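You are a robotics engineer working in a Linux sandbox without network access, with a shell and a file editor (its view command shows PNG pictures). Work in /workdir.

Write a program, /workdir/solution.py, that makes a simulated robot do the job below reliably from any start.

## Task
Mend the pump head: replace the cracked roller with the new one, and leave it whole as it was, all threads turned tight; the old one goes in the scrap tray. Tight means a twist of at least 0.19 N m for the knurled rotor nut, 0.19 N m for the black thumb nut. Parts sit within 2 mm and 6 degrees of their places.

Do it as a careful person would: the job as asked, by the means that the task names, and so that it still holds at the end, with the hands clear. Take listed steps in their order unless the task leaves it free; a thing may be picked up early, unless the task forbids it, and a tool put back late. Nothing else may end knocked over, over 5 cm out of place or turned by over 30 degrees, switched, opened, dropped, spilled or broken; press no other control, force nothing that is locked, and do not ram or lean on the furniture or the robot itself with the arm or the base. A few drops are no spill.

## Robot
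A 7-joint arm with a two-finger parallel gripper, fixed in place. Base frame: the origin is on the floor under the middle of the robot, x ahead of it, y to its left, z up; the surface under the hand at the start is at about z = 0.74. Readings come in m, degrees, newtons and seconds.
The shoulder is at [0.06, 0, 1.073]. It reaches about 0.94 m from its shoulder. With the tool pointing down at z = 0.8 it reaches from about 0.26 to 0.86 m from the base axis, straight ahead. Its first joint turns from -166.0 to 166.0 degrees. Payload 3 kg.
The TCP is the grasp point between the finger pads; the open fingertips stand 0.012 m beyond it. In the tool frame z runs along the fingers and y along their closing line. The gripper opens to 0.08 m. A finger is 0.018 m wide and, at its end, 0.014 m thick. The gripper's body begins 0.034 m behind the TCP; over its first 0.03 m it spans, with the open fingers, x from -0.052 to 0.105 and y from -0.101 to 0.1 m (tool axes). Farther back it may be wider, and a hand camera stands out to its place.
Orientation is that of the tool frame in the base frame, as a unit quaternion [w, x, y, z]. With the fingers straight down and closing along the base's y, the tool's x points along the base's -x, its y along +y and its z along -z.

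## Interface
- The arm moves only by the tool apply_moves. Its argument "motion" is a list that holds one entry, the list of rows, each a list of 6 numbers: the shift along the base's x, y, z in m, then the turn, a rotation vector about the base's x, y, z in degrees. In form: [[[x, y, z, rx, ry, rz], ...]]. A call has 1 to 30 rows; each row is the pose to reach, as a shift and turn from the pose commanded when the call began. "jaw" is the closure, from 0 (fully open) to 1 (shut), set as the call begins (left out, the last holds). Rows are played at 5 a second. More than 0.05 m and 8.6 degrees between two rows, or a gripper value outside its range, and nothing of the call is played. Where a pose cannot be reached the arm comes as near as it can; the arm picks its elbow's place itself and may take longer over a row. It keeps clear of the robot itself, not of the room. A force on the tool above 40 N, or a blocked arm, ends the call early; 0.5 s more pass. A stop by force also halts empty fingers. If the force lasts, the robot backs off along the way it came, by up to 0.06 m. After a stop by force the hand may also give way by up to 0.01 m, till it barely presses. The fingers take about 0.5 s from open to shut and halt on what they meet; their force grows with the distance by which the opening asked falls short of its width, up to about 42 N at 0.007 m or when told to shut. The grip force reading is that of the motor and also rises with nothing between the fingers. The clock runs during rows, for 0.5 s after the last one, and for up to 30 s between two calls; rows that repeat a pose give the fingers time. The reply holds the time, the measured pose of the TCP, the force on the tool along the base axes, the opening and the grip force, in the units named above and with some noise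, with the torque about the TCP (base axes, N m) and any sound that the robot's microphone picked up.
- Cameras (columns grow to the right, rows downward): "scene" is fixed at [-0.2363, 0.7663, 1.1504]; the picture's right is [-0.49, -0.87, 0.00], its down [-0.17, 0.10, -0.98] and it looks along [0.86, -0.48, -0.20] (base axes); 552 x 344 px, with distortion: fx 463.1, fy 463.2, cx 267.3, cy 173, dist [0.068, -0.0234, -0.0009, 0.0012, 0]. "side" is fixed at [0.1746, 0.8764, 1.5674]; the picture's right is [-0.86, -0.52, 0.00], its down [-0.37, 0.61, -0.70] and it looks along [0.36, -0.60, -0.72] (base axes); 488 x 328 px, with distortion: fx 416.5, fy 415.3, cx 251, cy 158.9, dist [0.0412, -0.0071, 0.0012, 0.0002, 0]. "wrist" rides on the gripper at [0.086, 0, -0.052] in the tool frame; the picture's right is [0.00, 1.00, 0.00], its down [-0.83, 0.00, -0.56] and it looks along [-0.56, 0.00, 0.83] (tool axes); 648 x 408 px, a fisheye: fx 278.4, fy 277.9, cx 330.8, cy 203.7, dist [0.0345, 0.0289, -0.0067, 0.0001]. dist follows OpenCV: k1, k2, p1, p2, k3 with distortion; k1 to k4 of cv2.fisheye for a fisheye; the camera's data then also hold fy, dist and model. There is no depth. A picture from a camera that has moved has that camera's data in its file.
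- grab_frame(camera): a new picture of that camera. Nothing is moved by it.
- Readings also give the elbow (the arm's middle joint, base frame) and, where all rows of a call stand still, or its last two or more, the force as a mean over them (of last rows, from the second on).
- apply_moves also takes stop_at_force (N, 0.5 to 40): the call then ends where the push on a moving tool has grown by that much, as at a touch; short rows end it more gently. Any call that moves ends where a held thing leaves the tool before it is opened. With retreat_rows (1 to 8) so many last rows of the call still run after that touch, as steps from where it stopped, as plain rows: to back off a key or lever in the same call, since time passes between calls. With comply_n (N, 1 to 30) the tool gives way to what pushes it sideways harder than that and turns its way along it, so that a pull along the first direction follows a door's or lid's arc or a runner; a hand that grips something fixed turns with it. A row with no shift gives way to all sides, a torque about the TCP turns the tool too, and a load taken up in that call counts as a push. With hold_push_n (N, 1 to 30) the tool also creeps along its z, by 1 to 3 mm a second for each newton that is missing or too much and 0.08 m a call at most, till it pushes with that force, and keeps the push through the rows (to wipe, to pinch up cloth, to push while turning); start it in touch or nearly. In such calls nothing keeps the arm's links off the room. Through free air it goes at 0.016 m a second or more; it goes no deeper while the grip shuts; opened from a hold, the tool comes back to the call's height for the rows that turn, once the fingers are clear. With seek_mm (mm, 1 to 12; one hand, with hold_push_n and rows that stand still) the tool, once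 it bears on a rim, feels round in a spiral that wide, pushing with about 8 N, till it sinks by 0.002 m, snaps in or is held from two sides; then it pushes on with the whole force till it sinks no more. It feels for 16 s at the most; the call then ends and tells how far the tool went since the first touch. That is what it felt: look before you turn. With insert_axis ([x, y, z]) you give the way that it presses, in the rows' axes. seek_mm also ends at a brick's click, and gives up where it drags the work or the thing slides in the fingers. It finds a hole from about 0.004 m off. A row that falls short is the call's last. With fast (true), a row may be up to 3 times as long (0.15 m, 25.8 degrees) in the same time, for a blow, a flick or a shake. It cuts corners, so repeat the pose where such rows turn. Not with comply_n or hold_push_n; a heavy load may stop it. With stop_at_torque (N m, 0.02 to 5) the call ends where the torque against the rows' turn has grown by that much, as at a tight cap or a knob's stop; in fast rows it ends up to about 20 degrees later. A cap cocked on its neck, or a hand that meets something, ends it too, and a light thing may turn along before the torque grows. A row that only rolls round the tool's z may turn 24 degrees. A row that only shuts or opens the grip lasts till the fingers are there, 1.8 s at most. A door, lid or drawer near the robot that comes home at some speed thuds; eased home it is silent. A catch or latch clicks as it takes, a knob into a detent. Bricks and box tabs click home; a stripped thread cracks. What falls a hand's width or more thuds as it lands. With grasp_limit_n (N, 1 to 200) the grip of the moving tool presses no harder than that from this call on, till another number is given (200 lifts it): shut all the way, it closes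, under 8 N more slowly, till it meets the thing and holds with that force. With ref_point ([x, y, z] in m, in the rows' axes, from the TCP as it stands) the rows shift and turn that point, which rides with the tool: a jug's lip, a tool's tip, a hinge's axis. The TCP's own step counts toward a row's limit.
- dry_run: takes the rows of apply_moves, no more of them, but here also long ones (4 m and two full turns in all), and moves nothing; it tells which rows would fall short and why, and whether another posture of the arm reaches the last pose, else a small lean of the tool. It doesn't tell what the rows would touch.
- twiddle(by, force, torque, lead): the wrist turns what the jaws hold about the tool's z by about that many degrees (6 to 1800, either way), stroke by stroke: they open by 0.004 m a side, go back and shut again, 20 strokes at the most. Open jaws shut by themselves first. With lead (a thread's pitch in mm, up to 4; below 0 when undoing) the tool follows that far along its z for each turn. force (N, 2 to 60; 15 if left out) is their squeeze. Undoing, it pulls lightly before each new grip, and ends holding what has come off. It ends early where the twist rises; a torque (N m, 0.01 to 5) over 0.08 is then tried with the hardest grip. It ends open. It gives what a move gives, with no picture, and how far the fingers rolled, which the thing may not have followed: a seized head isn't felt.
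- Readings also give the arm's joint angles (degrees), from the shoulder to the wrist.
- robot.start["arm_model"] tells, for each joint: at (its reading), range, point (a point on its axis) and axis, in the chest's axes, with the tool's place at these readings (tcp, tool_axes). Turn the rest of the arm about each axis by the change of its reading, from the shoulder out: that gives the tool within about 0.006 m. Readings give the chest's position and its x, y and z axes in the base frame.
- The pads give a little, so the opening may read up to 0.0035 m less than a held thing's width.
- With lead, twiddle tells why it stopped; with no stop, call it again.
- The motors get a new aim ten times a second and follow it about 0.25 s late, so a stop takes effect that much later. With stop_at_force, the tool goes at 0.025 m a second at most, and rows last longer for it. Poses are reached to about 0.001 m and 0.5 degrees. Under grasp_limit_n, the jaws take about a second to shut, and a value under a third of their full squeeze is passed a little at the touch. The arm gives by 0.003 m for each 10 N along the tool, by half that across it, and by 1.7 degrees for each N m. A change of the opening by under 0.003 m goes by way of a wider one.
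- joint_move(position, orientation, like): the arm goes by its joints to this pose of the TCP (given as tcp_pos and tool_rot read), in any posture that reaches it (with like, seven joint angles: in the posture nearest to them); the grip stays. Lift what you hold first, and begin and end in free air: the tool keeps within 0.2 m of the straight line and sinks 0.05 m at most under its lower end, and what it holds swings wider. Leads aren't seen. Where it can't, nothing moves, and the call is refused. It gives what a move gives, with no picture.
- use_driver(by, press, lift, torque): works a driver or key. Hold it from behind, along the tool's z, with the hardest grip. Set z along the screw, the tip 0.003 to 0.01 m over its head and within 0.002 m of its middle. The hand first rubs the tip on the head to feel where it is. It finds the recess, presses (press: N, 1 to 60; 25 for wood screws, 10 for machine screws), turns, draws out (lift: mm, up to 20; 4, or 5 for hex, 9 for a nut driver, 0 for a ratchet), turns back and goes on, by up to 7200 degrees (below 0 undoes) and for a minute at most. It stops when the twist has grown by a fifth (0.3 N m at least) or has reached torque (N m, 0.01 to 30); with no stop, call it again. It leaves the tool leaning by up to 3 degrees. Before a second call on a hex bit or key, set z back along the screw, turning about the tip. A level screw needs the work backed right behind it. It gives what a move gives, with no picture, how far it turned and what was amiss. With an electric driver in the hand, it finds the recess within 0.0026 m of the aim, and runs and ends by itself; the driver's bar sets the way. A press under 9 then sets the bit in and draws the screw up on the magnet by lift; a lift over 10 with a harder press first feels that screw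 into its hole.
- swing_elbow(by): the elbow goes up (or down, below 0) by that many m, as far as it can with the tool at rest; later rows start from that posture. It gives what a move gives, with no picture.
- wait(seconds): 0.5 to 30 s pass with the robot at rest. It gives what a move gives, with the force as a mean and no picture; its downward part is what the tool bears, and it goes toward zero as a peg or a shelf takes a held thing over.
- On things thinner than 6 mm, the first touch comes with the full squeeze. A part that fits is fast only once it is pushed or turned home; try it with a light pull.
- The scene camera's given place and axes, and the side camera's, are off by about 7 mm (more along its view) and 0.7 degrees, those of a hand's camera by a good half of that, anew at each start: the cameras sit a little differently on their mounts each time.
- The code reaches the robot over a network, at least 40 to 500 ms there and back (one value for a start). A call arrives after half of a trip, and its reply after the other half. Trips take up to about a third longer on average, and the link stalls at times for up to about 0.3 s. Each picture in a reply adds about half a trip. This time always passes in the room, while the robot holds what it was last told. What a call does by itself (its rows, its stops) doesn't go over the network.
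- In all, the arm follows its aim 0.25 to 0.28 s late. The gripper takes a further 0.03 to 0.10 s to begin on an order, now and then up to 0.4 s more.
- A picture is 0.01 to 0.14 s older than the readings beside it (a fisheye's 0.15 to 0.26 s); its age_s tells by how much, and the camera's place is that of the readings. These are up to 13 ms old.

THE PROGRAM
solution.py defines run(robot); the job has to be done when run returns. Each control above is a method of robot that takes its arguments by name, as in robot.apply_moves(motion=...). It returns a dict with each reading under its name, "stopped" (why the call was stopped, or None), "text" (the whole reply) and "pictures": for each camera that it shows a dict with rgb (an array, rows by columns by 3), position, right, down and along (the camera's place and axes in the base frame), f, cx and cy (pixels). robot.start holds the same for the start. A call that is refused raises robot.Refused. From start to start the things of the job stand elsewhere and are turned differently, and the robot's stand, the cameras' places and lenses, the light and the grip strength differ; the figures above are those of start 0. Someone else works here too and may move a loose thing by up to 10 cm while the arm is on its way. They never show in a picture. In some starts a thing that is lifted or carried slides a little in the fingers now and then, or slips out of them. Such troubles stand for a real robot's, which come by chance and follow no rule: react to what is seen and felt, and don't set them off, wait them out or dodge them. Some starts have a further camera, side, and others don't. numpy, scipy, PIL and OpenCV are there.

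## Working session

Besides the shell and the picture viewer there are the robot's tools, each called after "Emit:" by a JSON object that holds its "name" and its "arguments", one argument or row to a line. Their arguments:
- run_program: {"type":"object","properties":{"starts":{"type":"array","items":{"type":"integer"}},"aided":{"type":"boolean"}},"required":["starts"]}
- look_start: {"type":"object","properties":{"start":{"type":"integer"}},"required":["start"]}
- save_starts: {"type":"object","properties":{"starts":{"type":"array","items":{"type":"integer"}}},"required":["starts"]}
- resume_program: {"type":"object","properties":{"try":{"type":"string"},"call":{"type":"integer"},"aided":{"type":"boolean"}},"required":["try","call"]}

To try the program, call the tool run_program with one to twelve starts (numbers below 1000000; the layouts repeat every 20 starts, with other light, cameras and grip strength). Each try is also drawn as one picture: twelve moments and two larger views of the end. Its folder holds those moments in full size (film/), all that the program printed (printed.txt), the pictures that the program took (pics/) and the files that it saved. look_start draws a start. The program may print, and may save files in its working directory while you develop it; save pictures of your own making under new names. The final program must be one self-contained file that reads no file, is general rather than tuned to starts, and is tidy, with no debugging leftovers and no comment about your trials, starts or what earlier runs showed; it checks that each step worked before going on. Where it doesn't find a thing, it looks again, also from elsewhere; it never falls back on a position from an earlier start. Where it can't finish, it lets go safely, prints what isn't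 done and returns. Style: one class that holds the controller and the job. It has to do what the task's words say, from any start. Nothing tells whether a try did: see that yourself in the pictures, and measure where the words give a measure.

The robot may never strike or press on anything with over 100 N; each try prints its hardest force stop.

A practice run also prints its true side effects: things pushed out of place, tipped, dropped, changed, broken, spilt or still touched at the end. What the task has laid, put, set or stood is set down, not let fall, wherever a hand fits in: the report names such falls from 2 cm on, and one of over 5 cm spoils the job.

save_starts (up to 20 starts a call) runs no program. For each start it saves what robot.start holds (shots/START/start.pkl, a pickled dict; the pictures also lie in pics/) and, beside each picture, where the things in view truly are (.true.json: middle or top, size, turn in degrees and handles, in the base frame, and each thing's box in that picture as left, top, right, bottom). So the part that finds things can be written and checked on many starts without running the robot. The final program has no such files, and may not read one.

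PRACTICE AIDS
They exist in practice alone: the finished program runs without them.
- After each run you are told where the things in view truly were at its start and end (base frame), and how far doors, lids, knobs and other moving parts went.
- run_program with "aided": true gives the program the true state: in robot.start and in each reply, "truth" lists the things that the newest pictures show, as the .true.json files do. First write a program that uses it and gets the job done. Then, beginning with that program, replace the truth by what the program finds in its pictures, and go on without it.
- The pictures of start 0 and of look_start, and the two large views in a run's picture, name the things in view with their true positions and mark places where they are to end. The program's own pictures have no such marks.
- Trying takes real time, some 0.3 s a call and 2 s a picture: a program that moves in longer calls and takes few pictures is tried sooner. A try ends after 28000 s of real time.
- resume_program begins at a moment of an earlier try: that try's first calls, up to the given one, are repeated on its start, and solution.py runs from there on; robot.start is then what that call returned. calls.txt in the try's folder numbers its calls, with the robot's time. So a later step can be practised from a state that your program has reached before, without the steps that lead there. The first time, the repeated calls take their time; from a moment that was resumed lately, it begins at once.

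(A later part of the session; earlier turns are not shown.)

```bash
cd /workdir && sed -n 1,420p pump.py
```

```text
"""Replace the cracked roller of the pump head.

Lengths are in mm and angles in degrees. A pose is (x, y, z, yaw) of the middle
of a thing's foot. The pump's frame has its origin under the rotor, u along the
line of the two posts and v toward the back.
"""
from itertools import chain
from types import SimpleNamespace

import cv2
import numpy as np
from scipy import ndimage
from scipy.optimize import least_squares
from scipy.spatial.transform import Rotation


class PumpHeadRepair:
    # Colour channels, as weights on red, green and blue. Of several rows, the weakest response counts.
    LIGHT = np.array([1, 1, 1]) / 3
    DARK = -LIGHT
    RED = np.array([1, -0.5, -0.5])
    TEAL = -RED
    BLUE = np.array([-1.0, 0, 1])
    YELLOW = np.array([0.5, 0.5, -1])
    BROWN = np.array([[1, -1.2, 0.2], [-0.1, 0.7, -0.6]])

    UP = np.array([0, 0, 1.0])
    TABLE = 740            # nominal height, refined from the pictures
    CARRY = 215            # TCP height over the table that clears the pump
    HIGH = 330             # TCP height for wide views
    STRETCH = 770          # the longest comfortable distance from the shoulder to the wrist
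    SPAN = (-480, 420)     # how far the hand works to the left and to the right of the pump
    FINGERTIP = 12.3       # beyond the TCP
    ARM_GAP = 26           # the opening of the fingers round an arm of the rotor plate
    ROLL_RANGE = (-200, 100)
    YAWS = np.arange(0, 360, 15)
    LEANS = (50, -35)      # the farthest that the hand can lean, either way, with its fingertips on the table
    THREAD = 6.5           # turns, of 1 mm each, from a nut's seat to the end of its thread
    TIGHT = 0.29           # N m, with a margin over the 0.19 asked
    DECK, POST, STUD_TOP, SHAFT_TOP, PIN_TOP, PIN_CIRCLE = 73, 69, 172.5, 132.7, 111.5, 26
    HOUSING = (89, 74)     # half its width and depth
    OPEN_TABLE = (260, -200)
    WIDE_VIEWS = ((0, -240), (200, -220), (180, -20), (0, -20), (-200, -20), (-240, -220))

    def __init__(self, robot):
        self.robot = robot
        self.held = None
        self.read(robot.start)
        self.aim, self.aim_rot, self.tilt = self.tcp, self.rot, np.zeros(3)
        self.shoulder = 1000 * np.add(robot.start["chest position"], robot.start["arm_model"]["point"][0])
        self.mount = np.zeros(6)
        self.pump = None
        self.tray = None
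        self.leaflet = None
        self.first_views = []
        self.before = []   # pictures of the pump from before the current part was moved
        self.vacant = []   # places that look changed since then, but where the part is not
        self.describe_pump()
        self.describe_parts()

    # ---------------------------------------------------------------- shapes

    @staticmethod
    def place(pose, points):
        """Points of a thing's frame in the base frame."""
        c, s = np.cos(np.radians(pose[3])), np.sin(np.radians(pose[3]))
        return np.asarray(points, float) @ np.array([[c, s, 0], [-s, c, 0], [0, 0, 1]]) + pose[:3]

    @classmethod
    def local(cls, pose, points):
        """Points of the base frame in a thing's frame."""
        return cls.place([0, 0, 0, -pose[3]], np.asarray(points, float) - pose[:3])

    @staticmethod
    def nearest(angle, to, period=360):
        return to + (angle - to + period / 2) % period - period / 2

    @staticmethod
    def ring(u, v, radius, low, high, count=40, arc=(0, 360)):
        """Outline of an upright cylinder: rows of point, outward normal, bottom and top."""
        angles = np.radians(np.linspace(*arc, count, endpoint=False))
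        return np.array([[u + radius * c, v + radius * s, c, s, low, high]
                         for c, s in zip(np.cos(angles), np.sin(angles))])

    @staticmethod
    def box(u, v, half_u, half_v, low, high, corner, count=6):
        """Outline of the straight sides of an upright box, without its corners."""
        rows = []
        for sign in (-1, 1):
            for t in np.linspace(-1, 1, count):
                rows.append([u + sign * half_u, v + t * (half_v - corner), sign, 0, low, high])
                rows.append([u + t * (half_u - corner), v + sign * half_v, 0, sign, low, high])
        return np.array(rows)

    @classmethod
    def disc(cls, *bands):
        """Marks (point and expected shade) on circles given as radius, count, height, shade."""
        return np.array([(u, v, height, shade) for radius, count, height, shade in bands
                         for u, v in cls.ring(0, 0, radius, 0, 0, count)[:, :2]])

    def describe_pump(self):
        """The look and the solid shape of the pump, the scrap tray's label and the leaflet."""
        both = (-1, 1)
        clamps = np.vstack([self.box(37 * s, -57, 8, 7, 74, 90, 1.5) for s in both])
        race = self.ring(0, 0, 55, 76, 90, 48, (-20, 205))
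        heads = [self.ring(self.POST * s, 0, 12.8, 166, 174) for s in both] + [self.ring(0, 0, 11.7, 156.3, 169.5)]
        self.body_outline = [(np.vstack([clamps, race]), self.DARK)]
        self.heads_outline = [(np.vstack(heads), self.DARK)]

        marks = [(37 * s, -57, 84, 0) for s in both] * 2
        marks += [(u, v, 90, 0) for u, v in self.ring(0, 0, 50, 0, 0, 6, (-15, 237))[:, :2]]
        marks += [(78 * s, v, 74, 1) for s in both for v in (-64, -36, 62)]
        marks += [(u, -64, 74, 1) for u in (-62, -15, 0, 15, 62)] + [(50 * s, 64, 74, 1) for s in both]
        marks += [(u, -74, 50, 0) for u in (-60, -20, 20, 60)]
        marks += [(112 * s, v, 0, 0.55) for s in both for v in (-60, 0)] + [(u, -115, 0, 0.55) for u in (-60, 0, 60)]
        self.body_marks = np.array(marks, float)
        self.pump_marks = np.array(marks + [(u, 0, 167, 0) for u in (-self.POST, 0, self.POST)] * 3, float)

        rotor = [self.ring(0, 0, 35, 0, 78), self.ring(0, 0, 4, 0, self.SHAFT_TOP, 8)]
        tube = [self.ring(0, 0, 41, 0, 86, 36, (-20, 205)), *(self.box(39 * s, -33, 2, 17, 0, 86, 0) for s in both)]
        solids = [self.box(0, 0, *self.HOUSING, 0, 74, 0, 24), clamps, race, *rotor, *tube]
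        solids += [self.ring(self.POST * s, 0, radius, 0, top, 16)
                   for s in both for radius, top in ((12, 148), (3, self.STUD_TOP))]
        self.pump_solid = np.vstack(solids)[:, [0, 1, 5]]

        label = [(u, 7 * s, 4, 1) for u in (-21, -7, 7, 21) for s in both]
        label += [(u, 17 * s, 4, 0) for u in (-30, -10, 10, 30) for s in both]
        self.label_marks = np.array(label + [(34 * r, 6 * s, 4, 0) for r in both for s in both], float)
        self.tray_solid = self.box(0, 0, 57, 42, 0, 22, 0, 14)[:, [0, 1, 5]]

        sheet = [(u, 0.47 * h, h, 1) for u in range(-200, 201, 40) for h in (6, 22)]
        sheet += [(u, v, 0, 0) for u in range(-200, 201, 40) for v in (-7, -16)]
        sheet += [(u * s, 0.47 * h, h, u < 210) for s in both for h in (22, 50, 80, 110) for u in (202, 220)]
        self.leaflet_marks = np.array(sheet, float)
        self.leaflet_solid = np.array([(u, 0.47 * h, h) for u in range(-210, 211, 14) for h in range(0, 271, 10)])

    def describe_parts(self):
        """Each part: its measures, its seat in the pump's frame and how it shows in a picture.

        The part stands for its own upright posture. The postures of a fallen part also give the height of
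        its middle before each of the quarter turns that stand it up.
        """
        def part(name, seat, spot, fallen=(), base=np.zeros((0, 6)), **shape):
            usual = dict(period=None, lying=False, thread=False, floor=0.15, room=(42, 30), wrist_floor=0)
            new = SimpleNamespace(name=name, seat=np.array([*seat, 0.0]), spot=spot, pose=None, home=None, yaw=None,
                                  **{**usual, **shape})
            new.solid = np.vstack([self.ring(0, 0, new.width / 2, 0, new.top, 12), base])[:, [0, 1, 5]]
            new.radius = np.hypot(*new.solid.T[:2]).max()
            new.postures = [new, *fallen]
            return new

        def bore(radius, height):
            return self.ring(0, 0, radius, height, height, 20), self.DARK

        def turned(rows, yaw):
            pose = [0, 0, 0, yaw]
            return np.c_[self.place(pose, rows[:, :3])[:, :2], self.place(pose, rows[:, 2:5])[:, :2], rows[:, 4:]]

        def lying(radius, length, channel):
            spread, both = np.linspace(-1, 1, 7), (-1, 1)
            marks = [(0.3 * length * a, 0.55 * radius * b, 1.85 * radius, 1) for a in spread[::3] for b in spread[::3]]
            marks += [(0.4 * length * a, (radius + 5) * s, radius, 0) for a in spread[::3] for s in both]
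            marks += [((length / 2 + 6) * s, 0.7 * radius * b, radius, 0) for b in spread[::3] for s in both]
            sides = [(0.4 * length * a, radius * s, 0, s, 0.73 * radius, 1.27 * radius) for a in spread for s in both]
            ends = [(length / 2 * s, radius * np.sin(a), s, 0, radius * (1 - np.cos(a)), radius * (1 + np.cos(a)))
                    for a in 0.7 * spread for s in both]
            return SimpleNamespace(marks=np.array(marks), outline=[(np.array(sides + ends), channel)],
                                   period=180, lying=True, middles=(radius,))

        def nut(marks, hole, flank, channel):
            upright, inverted = ([(self.ring(0, 0, 12.8, top - flank, top), channel), bore(hole, 13)]
                                 for top in (13, 8))
            fallen = [SimpleNamespace(marks=marks, outline=inverted, period=None, lying=False, middles=(4, 12.8)),
                      lying(12.8, 9, channel)]
            return dict(width=25.6, top=13, thread=True, marks=marks, outline=upright, fallen=fallen)

        def roller(*channels):
            return dict(width=22, top=26, grip=28, entry=self.PIN_TOP,
                        outline=[(self.ring(0, 0, 10.9, 0, 26), channels[0]), bore(3.2, 26)],
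                        fallen=[lying(10.9, 26, channel) for channel in channels])

        def star(low):
            arm, high = self.box(25, 0, 9, 7, low, low + 5, 3), low + 5
            arms = np.vstack([turned(arm[arm[:, 2] >= 0], yaw) for yaw in (0, 120, 240)])
            marks = self.disc((9, 6, 17, 1), (19, 3, high, 1), (31, 3, high, 1), (31, 3, high, 1), (42, 12, high, 0))
            return dict(top=17, grip=20, period=120, lying=False, marks=marks,
                        outline=[(arms, self.RED), (self.ring(0, 0, 4.4, 17, 17, 24), self.TEAL)])

        self.thumb_nuts = [part(
            "thumb nut", (self.POST * s, 0, 161), (35 * s, -245), grip=16, entry=self.STUD_TOP, channel=self.DARK,
            floor=0.1, **nut(self.disc((1, 2, 13, 2.5), (6, 8, 13, 1), (10, 12, 13, 1), (19, 16, 9, 0)),
                             hole=3.2, flank=8, channel=self.DARK)
        ) for s in (-1, 1)]
        self.spacers = [part(
            "spacer", (self.POST * s, 0, 153), (140 + 35 * s, -245), width=16, top=8, grip=15, entry=self.STUD_TOP,
            channel=self.BLUE, marks=self.disc((5.8, 12, 8, 1), (14, 16, 4, 0)),
            outline=[(self.ring(0, 0, 8, 0, 8), self.BLUE), bore(3.2, 8)], fallen=[lying(8, 8, self.BLUE)]
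        ) for s in (-1, 1)]
        self.new_roller = part(
            "new roller", (0, 0, 78), (110, -175), channel=self.LIGHT + self.YELLOW, floor=0.05, **roller(None),
            marks=self.disc((0, 1, 26, -0.5), (1.5, 4, 26, -0.5), (6, 8, 26, 1), (8.5, 10, 26, 1), (14, 14, 26, 0)))
        self.old_roller = part(
            "cracked roller", (0, 0, 78), (110, -175), channel=self.BROWN, floor=0.025, **roller(self.YELLOW, None),
            marks=self.disc((7.5, 12, 26, 1), (21, 16, 13, 0)))
        self.rotor_nut = part(
            "rotor nut", (0, 0, 121.5), (-45, -175), grip=18, entry=self.SHAFT_TOP, wrist_floor=142.5,
            channel=self.LIGHT + 2 * self.YELLOW, floor=0.05,
            **nut(self.disc((0, 1, 13, -0.5), (2.2, 6, 13, -0.5), (7, 10, 13, 1), (10, 12, 13, 1), (16, 14, 13, 0)),
                  hole=4.2, flank=0, channel=None))

        self.plate = part(
            "rotor plate", (0, 0, 104.5), (40, -175), width=26, entry=self.SHAFT_TOP, room=(50, 48),
            channel=self.RED, base=self.ring(0, 0, 34, 0, 5, 12), fallen=[SimpleNamespace(width=14, **star(12))],
            **star(0))

        inside, outside = self.box(0, 0, 76, 48, 0, 3, 14, 5), self.box(0, 0, 91, 63, 0, 3, 28, 5)
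        self.cover = part(
            "cover", (0, 0, 148), (-185, -215), width=23.4, top=22, grip=19.5, entry=self.STUD_TOP, period=180,
            room=(100, 70), channel=self.TEAL, floor=0.02, base=self.box(0, 0, 83, 55, 0, 5, 5, 14),
            marks=np.array([(u, v, 3, shade) for rows, shade in ((inside, 1), (outside, 0)) for u, v in rows[:, :2]]),
            outline=[(self.box(0, 0, 83, 55, 0, 5, 22, 12), 2 * self.TEAL + self.DARK / 2),
                     (self.ring(0, 0, 11.7, 8.3, 21.5, 60), self.DARK)])
        self.parts = [*self.thumb_nuts, *self.spacers, self.cover, self.rotor_nut, self.plate,
                      self.old_roller, self.new_roller]

    # ---------------------------------------------------------------- seeing

    def prepare(self, name, picture):
        rgb = np.asarray(picture["rgb"], np.float32)
        axes = np.array([picture["right"], picture["down"], picture["along"]], float).T
        return dict(picture, rgb=rgb, log=np.log(rgb + 12), on_hand=name == "wrist", gap=self.gap, pump=self.pump,
                    axes=Rotation.from_matrix(axes).as_matrix(), eye=1000 * np.array(picture["position"], float))

    def look(self):
        """A picture of the hand camera, once the arm has come to rest."""
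        self.pause()
        return self.prepare("wrist", self.robot.grab_frame(camera="wrist")["pictures"]["wrist"])

    def camera(self, view):
        if not view["on_hand"]:
            return view["eye"], view["axes"]
        return (view["eye"] + view["axes"] @ self.mount[:3],
                view["axes"] @ Rotation.from_rotvec(self.mount[3:], degrees=True).as_matrix())

    def project(self, view, points):
        """Pixels of points, and whether each is in the picture and clear of the hand."""
        eye, axes = self.camera(view)
        x, y, z = np.moveaxis((points - eye) @ axes, -1, 0)
        k = view.get("dist", [0] * 5)
        if view.get("model") == "fisheye":
            radius = np.hypot(x, y) + 1e-9
            angle = np.arctan2(radius, z)
            scale = angle * np.polyval([*k[::-1], 1], angle ** 2) / radius
            a, b, seen = x * scale, y * scale, angle < 1.05
        else:
            x, y = x / np.maximum(z, 1), y / np.maximum(z, 1)
            square = x * x + y * y
            scale = np.polyval([k[4], k[1], k[0], 1], square)
            a = x * scale + 2 * k[2] * x * y + k[3] * (square + 2 * x * x)
            b = y * scale + 2 * k[3] * x * y + k[2] * (square + 2 * y * y)
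            seen = (z > 1) & (square < 1)
        column, row = view["f"] * a + view["cx"], view.get("fy", view["f"]) * b + view["cy"]
        height, width = view["rgb"].shape[:2]
        seen &= (column > 2) & (column < width - 3) & (row > 2) & (row < height - 3)
        if view["on_hand"]:
            past_pad = abs(a) - view["gap"] / 200
            seen &= (b < 0.55) & ((b < 0.26) | (past_pad < -0.04) | (past_pad > b - 0.08))
        return np.stack([column, row], -1), seen

    def sample(self, view, image, points):
        pixels, seen = self.project(view, points)
        values = cv2.remap(image, pixels.astype(np.float32), None, cv2.INTER_LINEAR)
        values[~seen] = np.nan
        return values

    def grid(self, pose, half, step):
        u, v = np.meshgrid(*[step * np.arange(-half, half + 1)] * 2)
        return self.place(pose, np.stack([u, v, 0 * u], -1))

    def match(self, view, marks, channel, floor, centre, reach, step, yaws=(0,)):
        """Correlate marks with the picture for each foot place round centre: scores and their poses."""
        half, pad = int(reach / step), int(np.hypot(marks[:, 0], marks[:, 1]).max() / step) + 1
        grid = self.grid([*centre[:3], 0], half + pad, step)
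        image = cv2.GaussianBlur((view["log"] @ np.atleast_2d(channel).T).min(2).astype(np.float32), (0, 0), 0.7)
        layers = {h: self.sample(view, image, grid + h * self.UP) for h in set(marks[:, 2])}
        wanted = ((marks[:, 3] - marks[:, 3].mean()) / marks[:, 3].std() / len(marks)).astype(np.float32)
        size = 2 * half + 1
        best, best_yaw = np.zeros((size, size)), np.zeros((size, size))
        for yaw in yaws:
            shifts = pad + np.round(self.place([0, 0, 0, yaw], marks[:, :3]) / step).astype(int)
            stack = np.stack([layers[h][j:j + size, i:i + size] for (i, j, _), h in zip(shifts, marks[:, 2])])
            seen = np.isfinite(stack)
            stack[~seen] = 0
            count = seen.sum(0, dtype=np.float32) + 1e-6
            stack = (stack - stack.sum(0) / count) * seen
            score = np.tensordot(wanted, stack, 1) / np.sqrt((stack ** 2).sum(0) / count + floor ** 2)
            better = score > best
            best[better], best_yaw[better] = score[better], yaw
        return best, np.dstack([grid[pad:-pad, pad:-pad], best_yaw])

    @staticmethod
    def peaks(scores, poses, least, apart=30, most=12):
        """The best poses that score at least so much, best first."""
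        scores, found = scores.copy(), []
        while scores.max() >= least and len(found) < most:
            pose = poses[np.unravel_index(scores.argmax(), scores.shape)]
            scores[np.linalg.norm(poses[..., :2] - pose[:2], axis=-1) < apart] = 0
            found.append(pose.copy())
        return found

    def edges(self, view, outline, channel, pose, reach):
        """The picture's edges within reach pixels of an outline, and how much of the outline is in view."""
        normals = self.place([0, 0, 0, pose[3]], outline[:, 2:5] * [1, 1, 0])
        points = self.place(pose, outline[:, [0, 1, 5]])
        facing = ((self.camera(view)[0] - points) * normals).sum(1) > 0
        heights = np.where(facing, outline[:, 4], outline[:, 5])
        points[:, 2] = pose[2] + heights
        pixels, seen = self.project(view, points)
        tangent = self.project(view, points + 0.1 * np.cross(self.UP, normals))[0] - pixels
        across = tangent[:, ::-1] * [1, -1] / np.linalg.norm(tangent, axis=1)[:, None]
        across *= np.sign(((self.project(view, points + 0.1 * normals)[0] - pixels) * across).sum(1))[:, None]
        steps = np.arange(-reach - 3, reach + 3.1, 0.25)
        probes = (pixels[:, None] + steps[:, None] * across[:, None]).astype(np.float32)
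        profile = cv2.remap(view["rgb"], probes, None, cv2.INTER_CUBIC, borderMode=cv2.BORDER_REPLICATE)
        drop = -4 * ndimage.gaussian_filter1d(profile, 2.8, axis=1, order=1)[:, 12:-12]
        drop = np.linalg.norm(drop, axis=2) / 1.7 if channel is None else drop @ channel
        peak = drop.argmax(1)
        found = seen & (drop.max(1) > 1.5) & (peak > 0) & (peak < drop.shape[1] - 1)
        return np.c_[outline[:, :4], heights, pixels + steps[12 + peak, None] * across, across][found], seen.sum()

    def fit(self, views, model, pose, free, reaches=(6, 4, 2, 2), calibrate=False):
        """Fit outlines to edges by the free entries of pose, and by the camera's mount when calibrating.

        Gives the pose and the share of the outlines that lies on edges.
        """
        state = np.r_[pose, 0.0, self.mount]
        free = [*free, 4, *(range(5, 11) if calibrate else ())]

        def misfit(values):
            state[free] = values
            self.mount = state[5:].copy()
            gaps = []
            for view, e, _ in seen:
                points = self.place(state, np.c_[e[:, :2] + state[4] * e[:, 2:4], e[:, 4]])
                gaps.append(((self.project(view, points)[0] - e[:, 5:7]) * e[:, 7:]).sum(1))
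            return np.concatenate([*gaps, 0.05 * (values - start), 3 * state[4:5]])

        for reach in reaches:
            seen = [(view, *self.edges(view, *piece, state[:4], reach)) for view in views for piece in model]
            start = state[free]
            gaps = misfit(least_squares(misfit, start, loss="cauchy", f_scale=reach / 5).x)[:-len(free) - 1]
        return state[:4], (abs(gaps) < 0.8).sum() / max(sum(count for *_, count in seen), 20)

    def bare_table(self, view, pose):
        """Which cells of a 2 mm grid round pose belong to the largest plain stretch of table."""
        grid = self.grid(pose, 170, 2)
        flat = self.sample(view, cv2.GaussianBlur(view["log"], (0, 0), 0.8), grid)
        flat = np.dstack([0.55 * flat @ self.LIGHT, flat @ self.RED, flat @ self.BLUE])
        slope = np.hypot(*(ndimage.gaussian_filter(flat, (0.8, 0.8, 0), order=order, truncate=2.5)
                           for order in ((1, 0, 0), (0, 1, 0))))
        patches, _ = ndimage.label(ndimage.binary_opening(slope.max(2) < 0.02, iterations=2))
        return patches == np.bincount(patches.ravel(), minlength=2)[1:].argmax() + 1, grid

    # ---------------------------------------------------------------- moving

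    def read(self, reply):
        """Take in the readings. Raises InterruptedError if the held part has left the fingers."""
        self.reply = reply
        self.tcp = 1000 * np.array(reply["tcp_pos"], float)
        self.rot = Rotation.from_quat(np.roll(reply["tool_rot"], -1))
        self.gap = 1000 * reply["grip_width"]
        self.roll = reply["joint angles"][6]
        if self.held and self.gap < 4:
            part, self.held = self.held, None
            part.pose = np.r_[self.tcp[:2], self.pump[2:]]
            self.aim, self.aim_rot = self.tcp, self.rot
            raise InterruptedError(f"the {part.name} slipped out of the fingers")

    def pause(self):
        self.read(self.robot.wait(seconds=0.6))

    def play(self, rows, opening=None, **options):
        """Play rows and keep track of the commanded pose. Gives the reason of a stop, or None."""
        rows = np.array(rows, float)
        if opening is not None:
            options["jaw"] = 1 - opening / 80
        self.read(self.robot.apply_moves(motion=[(rows * [1e-3, 1e-3, 1e-3, 1, 1, 1]).tolist()], **options))
        lag = (Rotation.from_rotvec(rows[-1, 3:], degrees=True) * self.aim_rot * self.rot.inv()).as_rotvec(degrees=True)
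        short = self.aim + rows[-1, :3] - self.tcp
        if self.reply["stopped"]:
            lag, short = lag * (abs(lag) < 0.5), short * (abs(short) < 1)
        self.aim = self.tcp + np.clip(short, -1, 1)
        self.aim_rot = Rotation.from_rotvec(np.clip(lag, -0.4, 0.4), degrees=True) * self.rot
        return self.reply["stopped"]

    @staticmethod
    def attitude(yaw, lean=0, side=0):
        """The tool pointing down with its camera toward yaw, leant about its y and x axes."""
        return Rotation.from_euler("ZXY", [yaw, 180, lean], degrees=True) * Rotation.from_euler("x", side, degrees=True)

    def split(self, rot):
        """An attitude as the yaw of the upright tool and a tilt about a level axis."""
        axis = rot.apply(self.UP)
        tilt = np.cross(axis, self.UP)
        tilt *= np.degrees(np.arccos(np.clip(-axis[2], -1, 1))) / max(np.linalg.norm(tilt), 1e-9)
        x, y, _ = (Rotation.from_rotvec(-tilt, degrees=True) * rot).apply([1, 0, 0])
        return np.degrees(np.arctan2(y, x)), tilt

    def homeward(self, point):
        """The yaw from point toward the shoulder; the wrist's roll is zero at that yaw."""
        x, y = self.shoulder[:2] - point[:2]
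        return np.degrees(np.arctan2(y, x))

    def go(self, path, rot=None, step=35, **options):
        """Move straight to a point, or along several, turning the way that keeps the wrist within its range."""
        path = np.vstack([self.aim, path])
        lengths = np.r_[0, np.cumsum(np.linalg.norm(np.diff(path, axis=0), axis=1) + 1e-9)]
        yaw, tilt = self.split(self.aim_rot)
        yaw, turn = self.nearest(yaw, self.homeward(path[0]) - self.roll), 0
        if rot is not None:
```

```bash
cd /workdir && sed -n 420,900p pump.py
```

```text
        if rot is not None:
            home = self.nearest(self.homeward(path[-1]), self.homeward(path[0]))
            goal_yaw, self.tilt = self.split(rot)
            turn = self.nearest(goal_yaw, home - np.mean(self.ROLL_RANGE)) - yaw

        def attitude_at(share):
            return (Rotation.from_rotvec(tilt + share * (self.tilt - tilt), degrees=True)
                    * self.attitude(yaw + share * turn))

        swing = max(10 * np.degrees((attitude_at(share + 0.1) * attitude_at(share).inv()).magnitude())
                    for share in np.arange(10) / 10)
        count = int(max(lengths[-1] / step, swing / 8)) + 1
        shares = np.r_[np.arange(1, count + 1) / count, 1]
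        size = 20 if swing > 160 else 29
        for first in range(0, count, size):
            rows = []
            for share in shares[first:first + size + 1]:
                point = [np.interp(share * lengths[-1], lengths, axis) for axis in path.T]
                rows.append(np.r_[point - self.aim, (attitude_at(share) * self.aim_rot.inv()).as_rotvec(degrees=True)])
            if np.linalg.norm(rows[0][:3]) > 45 or np.linalg.norm(rows[0][3:]) > 8.5:
                return "the pose is out of reach"
            stop = self.play(rows, **options)
            if stop:
                return stop
        return None

    def lower(self, z, step=5, force=4):
        """Go straight to height z, or till something is touched. Gives the reason of a stop, or None."""
        return self.go(np.r_[self.aim[:2], z], step=step, stop_at_force=force)

    def rise(self):
        """Go straight up to the carrying height. The late report of a slip may cut the first move short."""
        height = (self.TABLE if self.pump is None else self.pump[2]) + self.CARRY
        for _ in range(2):
            if self.tcp[2] < height - 5:
                self.go(np.r_[self.aim[:2], height], step=15 if self.held else 25)

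    def untwist(self):
        """Unwind the arm if leaning poses have turned its elbow aside or its wrist over. Gives whether it has moved."""
        joints = self.reply["joint angles"]
        if abs(joints[2]) < 40 and abs(joints[4]) < 90:
            return False
        point = self.place(self.pump, [0, -60, self.HIGH])
        home = self.homeward(point)
        self.rise()
        self.go(point)
        try:
            self.read(self.robot.joint_move(position=(point / 1000).tolist(),
                                            orientation=np.roll(self.attitude(home).as_quat(), 1).tolist(),
                                            like=[self.nearest(home + 180, 0), 20, 0, 90, 0, 70, 0]))
        except self.robot.Refused as refusal:
            print("The arm stays wound:", refusal)
        self.aim, self.aim_rot, self.tilt = self.tcp, self.rot, np.zeros(3)
        return True

    def travel(self, point, rot, height=CARRY, **options):
        """Go over everything to a height above point, or as near as the arm reaches."""
        goal = np.r_[point[:2], self.pump[2] + height]
        wrist = goal - 207 * rot.apply(self.UP) - self.shoulder
        excess = np.hypot(*wrist[:2]) - np.sqrt((self.STRETCH + 25) ** 2 - wrist[2] ** 2)
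        goal[:2] -= max(excess, 0) * wrist[:2] / np.hypot(*wrist[:2])
        for _ in range(2):
            self.rise()
            stop = self.go(goal, rot, step=25 if self.held else 35, **options)
            if not stop:
                return
            self.pause()
            self.untwist()
        raise RuntimeError(f"the arm was stopped on its way ({stop})")

    def carry(self, point, rot):
        """Bring the held part over point, no higher than it and the hand need to pass over everything."""
        part = self.held
        things = np.vstack(self.obstacles(part))
        path = np.linspace(self.aim, point, 60)
        apart = np.linalg.norm(path[:, None, :2] - things[:, :2], axis=-1)
        hang = max(-self.rot.apply(part.offset)[2], self.FINGERTIP) + 12
        needs = [things[:, 2] + over - 2 * np.maximum(apart - radius, 0)
                 for over, radius in ((hang, max(part.radius, 14) + 18), (1.8 * abs(part.lean) - 22, 125))]
        path[:, 2] = np.maximum(np.max(needs, axis=(0, 2)), self.pump[2] + hang + 35)
        if path[0, 2] > self.aim[2] + 3 and self.go(path[0], step=15) or self.go(path[1:], rot, step=22):
            self.track_pump()
            self.travel(point, rot)

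    def view_from(self, u, v, height=CARRY):
        """A picture from above a place in the pump's frame, with the camera on the robot's side."""
        point, rot = self.place(self.pump, [u, v, 0]), self.attitude(self.pump[3] - 90)
        self.travel(point, rot, height)
        if not self.held and self.untwist():
            self.travel(point, rot, height)
        return self.look()

    def view_over(self, pose):
        """A close picture of a place on the table, taken from well in front of the leaflets."""
        u, v, _ = self.local(self.pump, pose[:3])
        return self.view_from(np.clip(u, *self.SPAN), min(v, 120))

    def wide_views(self):
        """Pictures of the whole table round the pump, taken one by one."""
        return (self.view_from(u, v, self.HIGH) for u, v in self.WIDE_VIEWS)

    def align(self, point, tolerance=0.8, attempts=3):
        """Come closer to point, in x and y, than the motors' dead band, by stepping aside and back."""
        for attempt in range(attempts):
            error = point[:2] - self.tcp[:2]
            if np.hypot(*error) < tolerance:
                return
            wrong = abs(error) > 0.6 * tolerance
            shift = np.r_[error * wrong * (0.8 if attempt == 0 or np.hypot(*error) > 1 else 0.4), 0, 0, 0, 0]
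            aside = np.r_[wrong * (1.3 + 0.37 * (attempt % 3)) * (-1) ** attempt, 0, 0, 0, 0]
            if self.play([shift + aside, shift, shift], stop_at_force=5):
                return

    def turn_wrist(self, roll, pace=23.5, **options):
        """Roll the tool toward that angle of the last joint, after a still row for the fingers. Gives the turns."""
        yaw, before = self.split(self.rot)[0], self.roll
        turn = np.clip(self.roll - roll, -28 * pace, 28 * pace)
        count = int(abs(turn) / pace) + 1
        self.play([[0, 0, 0, 0, 0, turn * i / count] for i in range(count + 1)], **options)
        return abs(self.nearest(yaw - self.split(self.rot)[0], self.roll - before)) / 360

    def set_jaws(self, opening):
        """Open or shut the fingers. Gives the reason of a stop, which leaves them halted on their way, or None."""
        return self.play([[0] * 6] * 2, opening)

    # ---------------------------------------------------------------- planning

    def on_pump(self, seat):
        return np.r_[self.place(self.pump, seat[:3]), self.pump[3] + seat[3]]

    def obstacles(self, part):
        """Points on everything that the hand has to keep clear of, thing by thing."""
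        things = [(self.pump, self.pump_solid), (self.leaflet, self.leaflet_solid), (self.tray, self.tray_solid)]
        things += [(self.on_pump(other.seat) if other.pose is None else other.pose, other.solid)
                   for other in self.parts if other is not part]
        return [self.place(pose, solid) for pose, solid in things if pose is not None]

    def awkwardness(self, part, point, opening, shunned=()):
        """A function of yaw and lean that tells how cramped and strained the hand is when it comes down on point.

        The shunned pairs of yaw and lean have failed there before.
        """
        half = opening / 2
        # Boxes of the hand in the tool's frame: x from, x to, |y| from, |y| to, z up to.
        hand = np.array([(-9, 9, half, half + 14, 12), (-9, 9, half, half + 32, -12), (-30, 30, -1, 102, -34),
                         (-52, 0, -1, 20, -34), (67, 105, -1, 17, -34), (0, 67, -1, 10, -72), (-50, 50, -1, 50, -100)])
        things = [thing[np.hypot(*(thing - point).T[:2]) < 220] - point for thing in self.obstacles(part)]
        things = [np.vstack([thing - drop * self.UP for drop in (0, 30, 60, 100)]) for thing in things if len(thing)]
        outward = (point - self.shoulder) * [1, 1, 0]
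        distance = np.linalg.norm(outward)

        def room(points):
            x, y, z = points.T[..., None]
            return np.max([hand[:, 0] - x, x - hand[:, 1], hand[:, 2] - abs(y), abs(y) - hand[:, 3],
                           z - hand[:, 4]], axis=0).min()

        def cost(yaw, lean):
            rot = self.attitude(yaw, lean)
            wrist = point - 207 * rot.apply(self.UP)
            rooms = [room(rot.inv().apply(thing)) for thing in things]
            crowding = sum(max(12 - gap, 0) + 2 * max(-gap, 0) + 10 * (gap < 1) for gap in rooms)
            too_far = max(np.linalg.norm(wrist - self.shoulder) - self.STRETCH,
                          self.local(self.pump, wrist)[0] - self.SPAN[1], 0)
            # The nearer the point, the less the hand can lean toward the robot before the wrist passes its dead centre.
            bend = np.degrees(np.arcsin(rot.apply(self.UP) @ outward / distance)) - (distance - 150) / 13
            roll = self.nearest(self.homeward(point) - yaw, np.mean(self.ROLL_RANGE))
            failures = sum((abs(self.nearest(yaw - bad_yaw, 0, 180)) < 25)
                           + 3 * (abs(self.nearest(yaw - bad_yaw, 0)) + abs(lean - bad_lean) < 10)
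                           for bad_yaw, bad_lean in shunned)
            return (10 * crowding + 3 * too_far + 20 * max(bend, 0) + 40 * (bend > -12) + 100 * failures
                    + 0.1 * abs(self.nearest(yaw - self.pump[3] + 90, 0))
                    + 1000 * (not self.ROLL_RANGE[0] < roll < self.ROLL_RANGE[1]))

        return cost

    def stance(self, part, point, yaws, leans=(0,), shunned=(), opening=None, detour=lambda yaw: False):
        """The yaw and lean with which the hand comes down on point with the most room and least effort."""
        awkward = self.awkwardness(part, point, opening or part.width + 10, shunned)
        return min((awkward(yaw, lean) + (40 + abs(lean)) * (lean != 0 or detour(yaw)), yaw, lean)
                   for yaw in yaws for lean in leans)[1:]

    def leaning_yaw(self, part, foot, yaws, shunned):
        """The least effort with which the hand leans both ways over a part at foot, and the yaw that it takes."""
        awkward = self.awkwardness(part, foot + 16.5 * self.UP, part.width + 10, shunned)
        return min((sum(awkward(yaw, lean) for lean in self.LEANS), yaw) for yaw in yaws)

    def free_spot(self, part):
        """A pose on the bare table in front of the pump with room for the part and the fingers."""
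        for u in (part.spot[0] / 2, -200, 200):
            centre = self.on_pump([u, -220, 0, 0])
            bare, grid = self.bare_table(self.view_from(u, -225), centre)
            fits = ndimage.minimum_filter(bare, (part.room[1], part.room[0]), mode="constant")
            where = self.local(self.pump, grid)
            fits &= (where[..., 1] < -165) & (abs(where[..., 0]) < self.SPAN[1] - 40)
            fits &= np.linalg.norm(grid[..., :2] - self.shoulder[:2], axis=-1) > 310
            for other in self.parts:
                if other is not part and other.pose is not None:
                    apart = abs(where - self.local(self.pump, other.pose[:3]))[..., :2]
                    fits &= (apart > np.add(part.room, other.room) - 22).any(-1)
            if fits.any():
                return np.r_[grid[fits][np.linalg.norm(where[fits][:, :2] - part.spot, axis=1).argmin()], self.pump[3]]
        raise RuntimeError(f"there is no free place for the {part.name}")

    # ---------------------------------------------------------------- finding

    def find_pump(self):
        """Find the pump roughly in whatever pictures there are, then closely from above."""
        foot = np.r_[self.shoulder[:2], self.TABLE]
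        views = [self.prepare(*item) for item in self.robot.start["pictures"].items()]
        bearing = self.homeward(self.tcp) + 180
        for swing in (0, -45, 45, -90, 90, None):
            maps = [self.match(view, self.pump_marks, self.LIGHT, 0.1, foot, 880, 6, range(0, 360, 10))
                    for view in views]
            poses = maps[0][1]
            votes = sum(np.maximum(ndimage.maximum_filter(scores, 9) - 0.5, 0) for scores, _ in maps)
            votes = ndimage.uniform_filter(votes, 5) * (abs(np.linalg.norm(poses[..., :3] - foot, axis=-1) - 620) < 260)
            for guess in self.peaks(votes, poses, 0.2, apart=150, most=2):
                rot = self.attitude(self.homeward(guess))
                self.go(guess[:3] + self.HIGH * self.UP + rot.apply([40, 0, 0]), rot, opening=36)
                found = self.peaks(*self.match(self.look(), self.pump_marks, self.LIGHT, 0.1, guess, 150, 2,
                                               range(0, 360, 4)), 0.75)
                if found and self.calibrate(found[0]):
                    return
            if swing is not None:
                self.go(self.place([*foot, bearing + swing], [340, 0, 420]), self.attitude(bearing + swing + 180))
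                views = [self.look()]
        raise RuntimeError("the pump was not found")

    def calibrate(self, guess):
        """Measure the pump's pose and the hand camera's mount together, from several sides."""
        self.pump = guess
        views = [self.view_from(0, -20, self.HIGH)]
        for u, v, height, yaw, side in ((0, 0, 215, -90, 0), (-28, 20, 238, -90, 20), (28, 20, 238, -90, -20),
                                        (10, 6, 260, -150, 0), (-10, 6, 260, -30, 0), (0, 25, 235, -90, 0)):
            self.travel(self.place(guess, [u, v, 0]), self.attitude(guess[3] + yaw, side=side), height)
            views.append(self.look())
        pose, _ = self.fit(views[:1], self.heads_outline, guess, (0, 1, 3), (8, 5, 3))
        pose, _ = self.fit(views, self.heads_outline, pose, (0, 1, 3), (16, 12, 8, 5), calibrate=True)
        pose, quality = self.fit(views, self.heads_outline + self.body_outline, pose, (0, 1, 2, 3), (4, 3, 2, 2),
                                 calibrate=True)
        self.pump = pose if quality > 0.6 else None
        if self.pump is None:
            self.mount = np.zeros(6)
        return self.pump is not None

    def pump_unmoved(self):
        """Whether a picture from where the hand is shows the pump at its known pose."""
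        pose, quality = self.fit([self.look()], self.body_outline, self.pump, (0, 1, 3), (4, 3, 2))
        return quality > 0.45 and np.hypot(*(pose - self.pump)[:2]) < 1.2 and abs(pose[3] - self.pump[3]) < 1

    def track_pump(self):
        """Check that the pump still stands where it stood, and follow it if not. Gives the picture."""
        for height in (self.CARRY, self.CARRY, self.HIGH, self.CARRY):
            view = self.view_from(0, 0, height)
            pose, quality = self.fit([view], self.body_outline, self.pump, (0, 1, 3), (4, 3, 2))
            if quality > 0.55 and height == self.CARRY:
                if np.hypot(*(pose - self.pump)[:2]) > 0.5 or abs(pose[3] - self.pump[3]) > 0.4:
                    self.pump = pose
                return view
            found = self.peaks(*self.match(view, self.body_marks, self.LIGHT, 0.1, self.pump, 130, 2,
                                           self.pump[3] + np.arange(-45, 46, 3)), 0.7)
            if found:
                self.pump = self.fit([view], self.body_outline, found[0], (0, 1, 3), (8, 5, 3, 2))[0]
        raise RuntimeError("the pump is no longer to be seen")

    def find_leaflet(self):
        """The leaflet that stands behind the pump, which the hand has to keep clear of."""
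        scores, poses = self.match(self.view_from(-40, 80, self.HIGH), self.leaflet_marks, self.LIGHT, 0.05,
                                   self.place(self.pump, [0, 200, 0]), 300, 3, self.pump[3] + np.arange(-35, 36, 2))
        u, v, _ = self.local(self.pump, poses[..., :3]).T
        self.leaflet = next(iter(self.peaks(scores * ((v > 80) & (v < 330) & (abs(u) < 280)).T, poses, 0.55)), None)

    def labels(self, view, centre, reach):
        """Poses round centre at which the picture shows the scrap tray's label."""
        return self.peaks(*self.match(view, self.label_marks, self.YELLOW, 0.15, centre, reach, 3,
                                      range(0, 180, 10)), 0.78)

    def find_tray(self):
        """Find the scrap tray by its label and confirm it from straight above."""
        def guesses():
            if self.tray is not None:
                yield self.tray
            for view in chain(self.first_views[2:] + self.first_views[:2], self.wide_views()):
                yield from self.labels(view, self.pump, 480)

        for guess in guesses():
            found = self.labels(self.view_over(guess), guess, 130)
            if found:
                self.tray = found[0]
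                return
        raise RuntimeError("the scrap tray was not found")

    def taken(self, part, point):
        """Whether another part, large enough to be mistaken for this one, is known to stand at point."""
        return any(np.hypot(*(point[:2] - other.pose[:2])) < 15 for other in self.parts
                   if other is not part and other.pose is not None and other.radius > part.radius / 2)

    def candidates(self, view, part, postures, centre, reach, least=0.66):
        """Poses on the table round centre at which the picture looks like the part, best first."""
        def possible(pose):
            u, v, _ = self.local(self.pump, pose[:3])
            under_pump = abs(u) < 91 and abs(v) < 76
            on_leaflet = (self.leaflet is not None
                          and (abs(self.local(self.leaflet, pose[:3])[:2] - (0, 300)) < (215, 305)).all())
            return (not under_pump and not on_leaflet and np.hypot(u, v) < -self.SPAN[0] and u < self.SPAN[1]
                    and np.hypot(*(pose[:2] - self.shoulder[:2])) < self.STRETCH + 110 and not self.taken(part, pose))

        maps = [self.match(view, posture.marks, part.channel, part.floor, [*centre[:2], self.pump[2]], reach,
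                           3 if part.period else 1.5,
                           self.pump[3] + np.arange(0, posture.period or 1, 5 if part.period else 15))
                for posture in postures]
        return list(filter(possible, self.peaks(*map(np.vstack, zip(*maps)), least)))

    def recognise(self, views, postures, pose):
        """The posture that fits the pictures best and its pose, or None. Two pictures also give the height."""
        free = (0, 1, 2)[:len(views) + 1]
        fits = [(posture, *self.fit(views, posture.outline, pose + [0, 0, 0, turn],
                                    (*free, 3) if posture.period else free, (5, 4, 2, 2)))
                for posture in postures for turn in range(0, 180 if posture.lying else 1, 30)]
        posture, pose, quality = max(fits, key=lambda found: found[2] - 0.1 * found[0].lying)
        return (posture, pose) if quality > 0.5 + 0.16 * posture.lying / len(views) else None

    def sightings(self, part, postures):
        """Poses at which the part is seen from close above, each with its picture.

        The place where it was last known comes first, then wide views of the table. A part that has been lost
        is not among the look-alikes that the first wide views showed already.
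        """
        def guesses():
            if part.pose is None:
                for view in chain(self.first_views, self.wide_views()):
                    yield from [(pose, 40) for pose in self.candidates(view, part, postures, self.pump, 480)[:2]]
            else:
                yield from [(part.pose, 40), (part.pose, 150)]
                for first, view in zip(self.first_views, self.wide_views()):
                    yield from [(pose, 40) for pose in self.candidates(view, part, postures, self.pump, 480)
                                if not self.candidates(first, part, postures, pose, 9, least=0.5)][:2]

        for guess, reach in guesses():
            view = self.view_over(guess)
            for pose in self.candidates(view, part, postures, guess, reach)[:3]:
                found = self.recognise([view], postures, pose)
                if found:
                    yield found[1], view

    def photograph(self):
        """Three pictures of the pump, always from the same places."""
        return [self.track_pump(), self.view_from(95, 0, 240), self.view_from(-95, 0, 240)]

    def change(self, pair, points):
        """How much two pictures from the same place differ, from 0 to 1, at a grid of points in the pump's frame."""
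        old, new = (self.sample(view, cv2.GaussianBlur(view["log"], (0, 0), 0.8), self.place(view["pump"], points))
                    for view in pair)
        new -= np.nanmedian(new - old, axis=(0, 1))
        low, high = ndimage.minimum_filter(old, (3, 3, 1)), ndimage.maximum_filter(old, (3, 3, 1))
        return np.clip(np.nan_to_num(np.maximum(new - high, low - new).max(2)) / 0.2 - 0.3, 0, 1)

    def newcomer(self, views, part, rough):
        """The posture and pose near rough whose outline shows in these pictures, but not in those before. Or None."""
        def novelty(found):
            now, before = (self.fit(pictures, found[0].outline, found[1], (0, 1), (3, 2))[1]
                           for pictures in (views, self.before))
            return now - before

        fits = []
        for posture in part.postures:
            scores, poses = zip(*(self.match(view, posture.marks, part.channel, part.floor, rough, 18, 1.5,
                                             range(0, posture.period or 1, 10)) for view in views))
            fits += [self.recognise(views, part.postures, pose)
                     for pose in self.peaks(np.mean(scores, axis=0), poses[0], 0.3, apart=4, most=3)]
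        return max((found for found in fits if found and novelty(found) > 0.3), key=novelty, default=None)

    def find_on_pump(self, part):
        """Posture and pose of a part that has fallen on the pump, where pictures differ from those before. Or None.

        The posture is None, and the pose a rough one, where the part's outline is not recognised.
        """
        views, half = self.photograph(), part.top / 2 * self.UP
        pairs = list(zip(self.before, views))[:2]
        points = np.array([self.grid([0, 0, height, 0], 66, 1.5) for height in range(77, 172, 3)])
        scores = np.array([np.prod([self.change(pair, layer) for pair in pairs], axis=0) for layer in points])
        scores = ndimage.gaussian_filter(scores, (1, part.width / 4, part.width / 4))
        seat = part.seat[:3] + half
        ray = self.local(self.pump, np.mean([new["eye"] for _, new in pairs], axis=0)) - seat
        emptied = np.linalg.norm(np.cross(points - seat, ray), axis=-1) < (part.radius + 2) * np.linalg.norm(ray)
        resting = (abs(points) < (92, 77, 124)).all(-1)
        if part.seat[2] > self.cover.seat[2]:
            resting = np.where((abs(points[..., :2]) < (86, 56)).all(-1), points[..., 2] > 153, resting)
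        tops = (scores == ndimage.maximum_filter(scores, 5)) & (scores > 0.18) & resting & ~emptied
        if not tops.any():
            return None
        u, v, z = points[tops][scores[tops].argmax()] - half
        rough = self.on_pump([u, v, max(z, self.DECK), 0])
        return self.newcomer(views, part, rough) or (None, rough)

    def find_by_pump(self, part):
        """No posture and a rough pose for a part in the pump's shadow, where a picture differs from before. Or None."""
        points, scores = self.grid([0, 0, 9, 0], 90, 1.5), 0
        level = points[..., :2]
        for pair in zip(self.before, self.photograph()):
            eye = self.local(self.pump, pair[1]["eye"])[:2]
            in_sight = ((abs(level) - 2 > self.HOUSING) & (np.sign(level) * eye > self.HOUSING)).any(-1)
            scores = np.maximum(scores, self.change(pair, points) * in_sight)
        for middle in self.peaks(ndimage.gaussian_filter(scores, part.width / 4), self.place(self.pump, points), 0.35):
            if not self.taken(part, middle) and all(np.hypot(*(middle - pose[:3])[:2]) > 18 for pose in self.vacant):
                return None, np.r_[middle[:2], self.pump[2:]]
        return None

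    def find_rotor_angle(self):
        """The angle of the rotor, from the arms of its plate; it places the plate's seat."""
        for v in (0, 25, -20):
            view = self.view_from(0, v)
            found = self.peaks(*self.match(view, self.plate.marks, self.RED, 0.15, self.on_pump(self.plate.seat), 4,
                                           1, self.pump[3] + np.arange(0, 120, 3)), 0.6)
            if found:
                pose, quality = self.fit([view], self.plate.outline[:1],
                                         np.r_[self.on_pump(self.plate.seat)[:3], found[0][3]], (0, 1, 3), (4, 3, 2))
                if quality > 0.45:
                    self.plate.seat[3] = pose[3] - self.pump[3]
                    return
        raise RuntimeError("the rotor plate was not recognised")

    def find_cracked_roller(self):
        """The seat of the cracked roller: it is discoloured, the sound ones are pale."""
        pins = [self.place([0, 0, 0, self.plate.seat[3] + turn], [self.PIN_CIRCLE, 0, 0]) for turn in (0, 120, 240)]
        face = self.ring(0, 0, 7, 0, 104, 24)[:, [0, 1, 5]]
        for v in (25, 0, -20):
            view = self.view_from(0, v)
            points = self.place(self.pump, [pin + face for pin in pins])
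            tint = np.nanmedian(self.sample(view, view["log"], points) @ self.YELLOW, axis=1)
            order = np.argsort(tint)
            if tint[order[2]] - tint[order[1]] > 0.25:
                self.old_roller.seat[:2] = self.new_roller.seat[:2] = pins[order[2]][:2]
                rim = self.ring(0, 0, 11, 0, 104, 16)[:, [0, 1, 5]]
                pin = pins[order[2]] + self.ring(0, 0, 3, 0, self.PIN_TOP, 8)[:, [0, 1, 5]]
                self.pump_solid = np.vstack([self.pump_solid, pins[order[0]] + rim, pins[order[1]] + rim, pin])
                return
        raise RuntimeError("no roller looks cracked")

    # ---------------------------------------------------------------- handling

    def grips(self, part):
        """Whether the shut fingers stand as far apart as the part is wide."""
        return -3.8 < self.gap - part.width < 1

    def grasp(self, part, point, rot):
        """Lower the open fingers round a part till the TCP is at point, and shut them. False if they miss it."""
        above = point[2] + part.top - part.grip + self.FINGERTIP + 4
        if self.go(np.r_[point[:2], above], rot, step=4, stop_at_force=4):
            return False
        self.align(point)
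        self.lower(point[2], step=3)
        if self.tcp[2] > point[2] + 2:
            return False
        if not self.set_jaws(0) and self.grips(part):
            return True
        self.release(part)
        return False

    def hold(self, part, pose, lean=0):
        """Note how the part at pose sits between the fingers, which have centred it."""
        part.offset = self.rot.inv().apply(pose[:3] - self.tcp) * [1, 0, 1]
        part.twist = self.split(self.rot)[0] - pose[3] if part.period else 0
        part.lean, part.pose, self.held = lean, None, part

    def tool_for(self, part, pose, yaw):
        """The TCP and attitude that put the held part's foot at pose."""
        rot = self.attitude(yaw, part.lean)
        return pose[:3] - rot.apply(part.offset), rot

    def release(self, part):
        self.held = None
        self.set_jaws(part.width + 10)

    def seat_yaw(self, part):
        """The tool's yaw for working at the part's seat; down between the posts the hand needs room."""
        if part.yaw is None:
            point = self.on_pump(part.seat)[:3] + part.grip * self.UP
            yaws = (-90,) if part.seat[2] + part.grip + 36 > self.STUD_TOP else self.YAWS
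            part.yaw = self.stance(part, point, self.pump[3] + np.array(yaws))[0] - self.pump[3]
        return self.pump[3] + part.yaw
```

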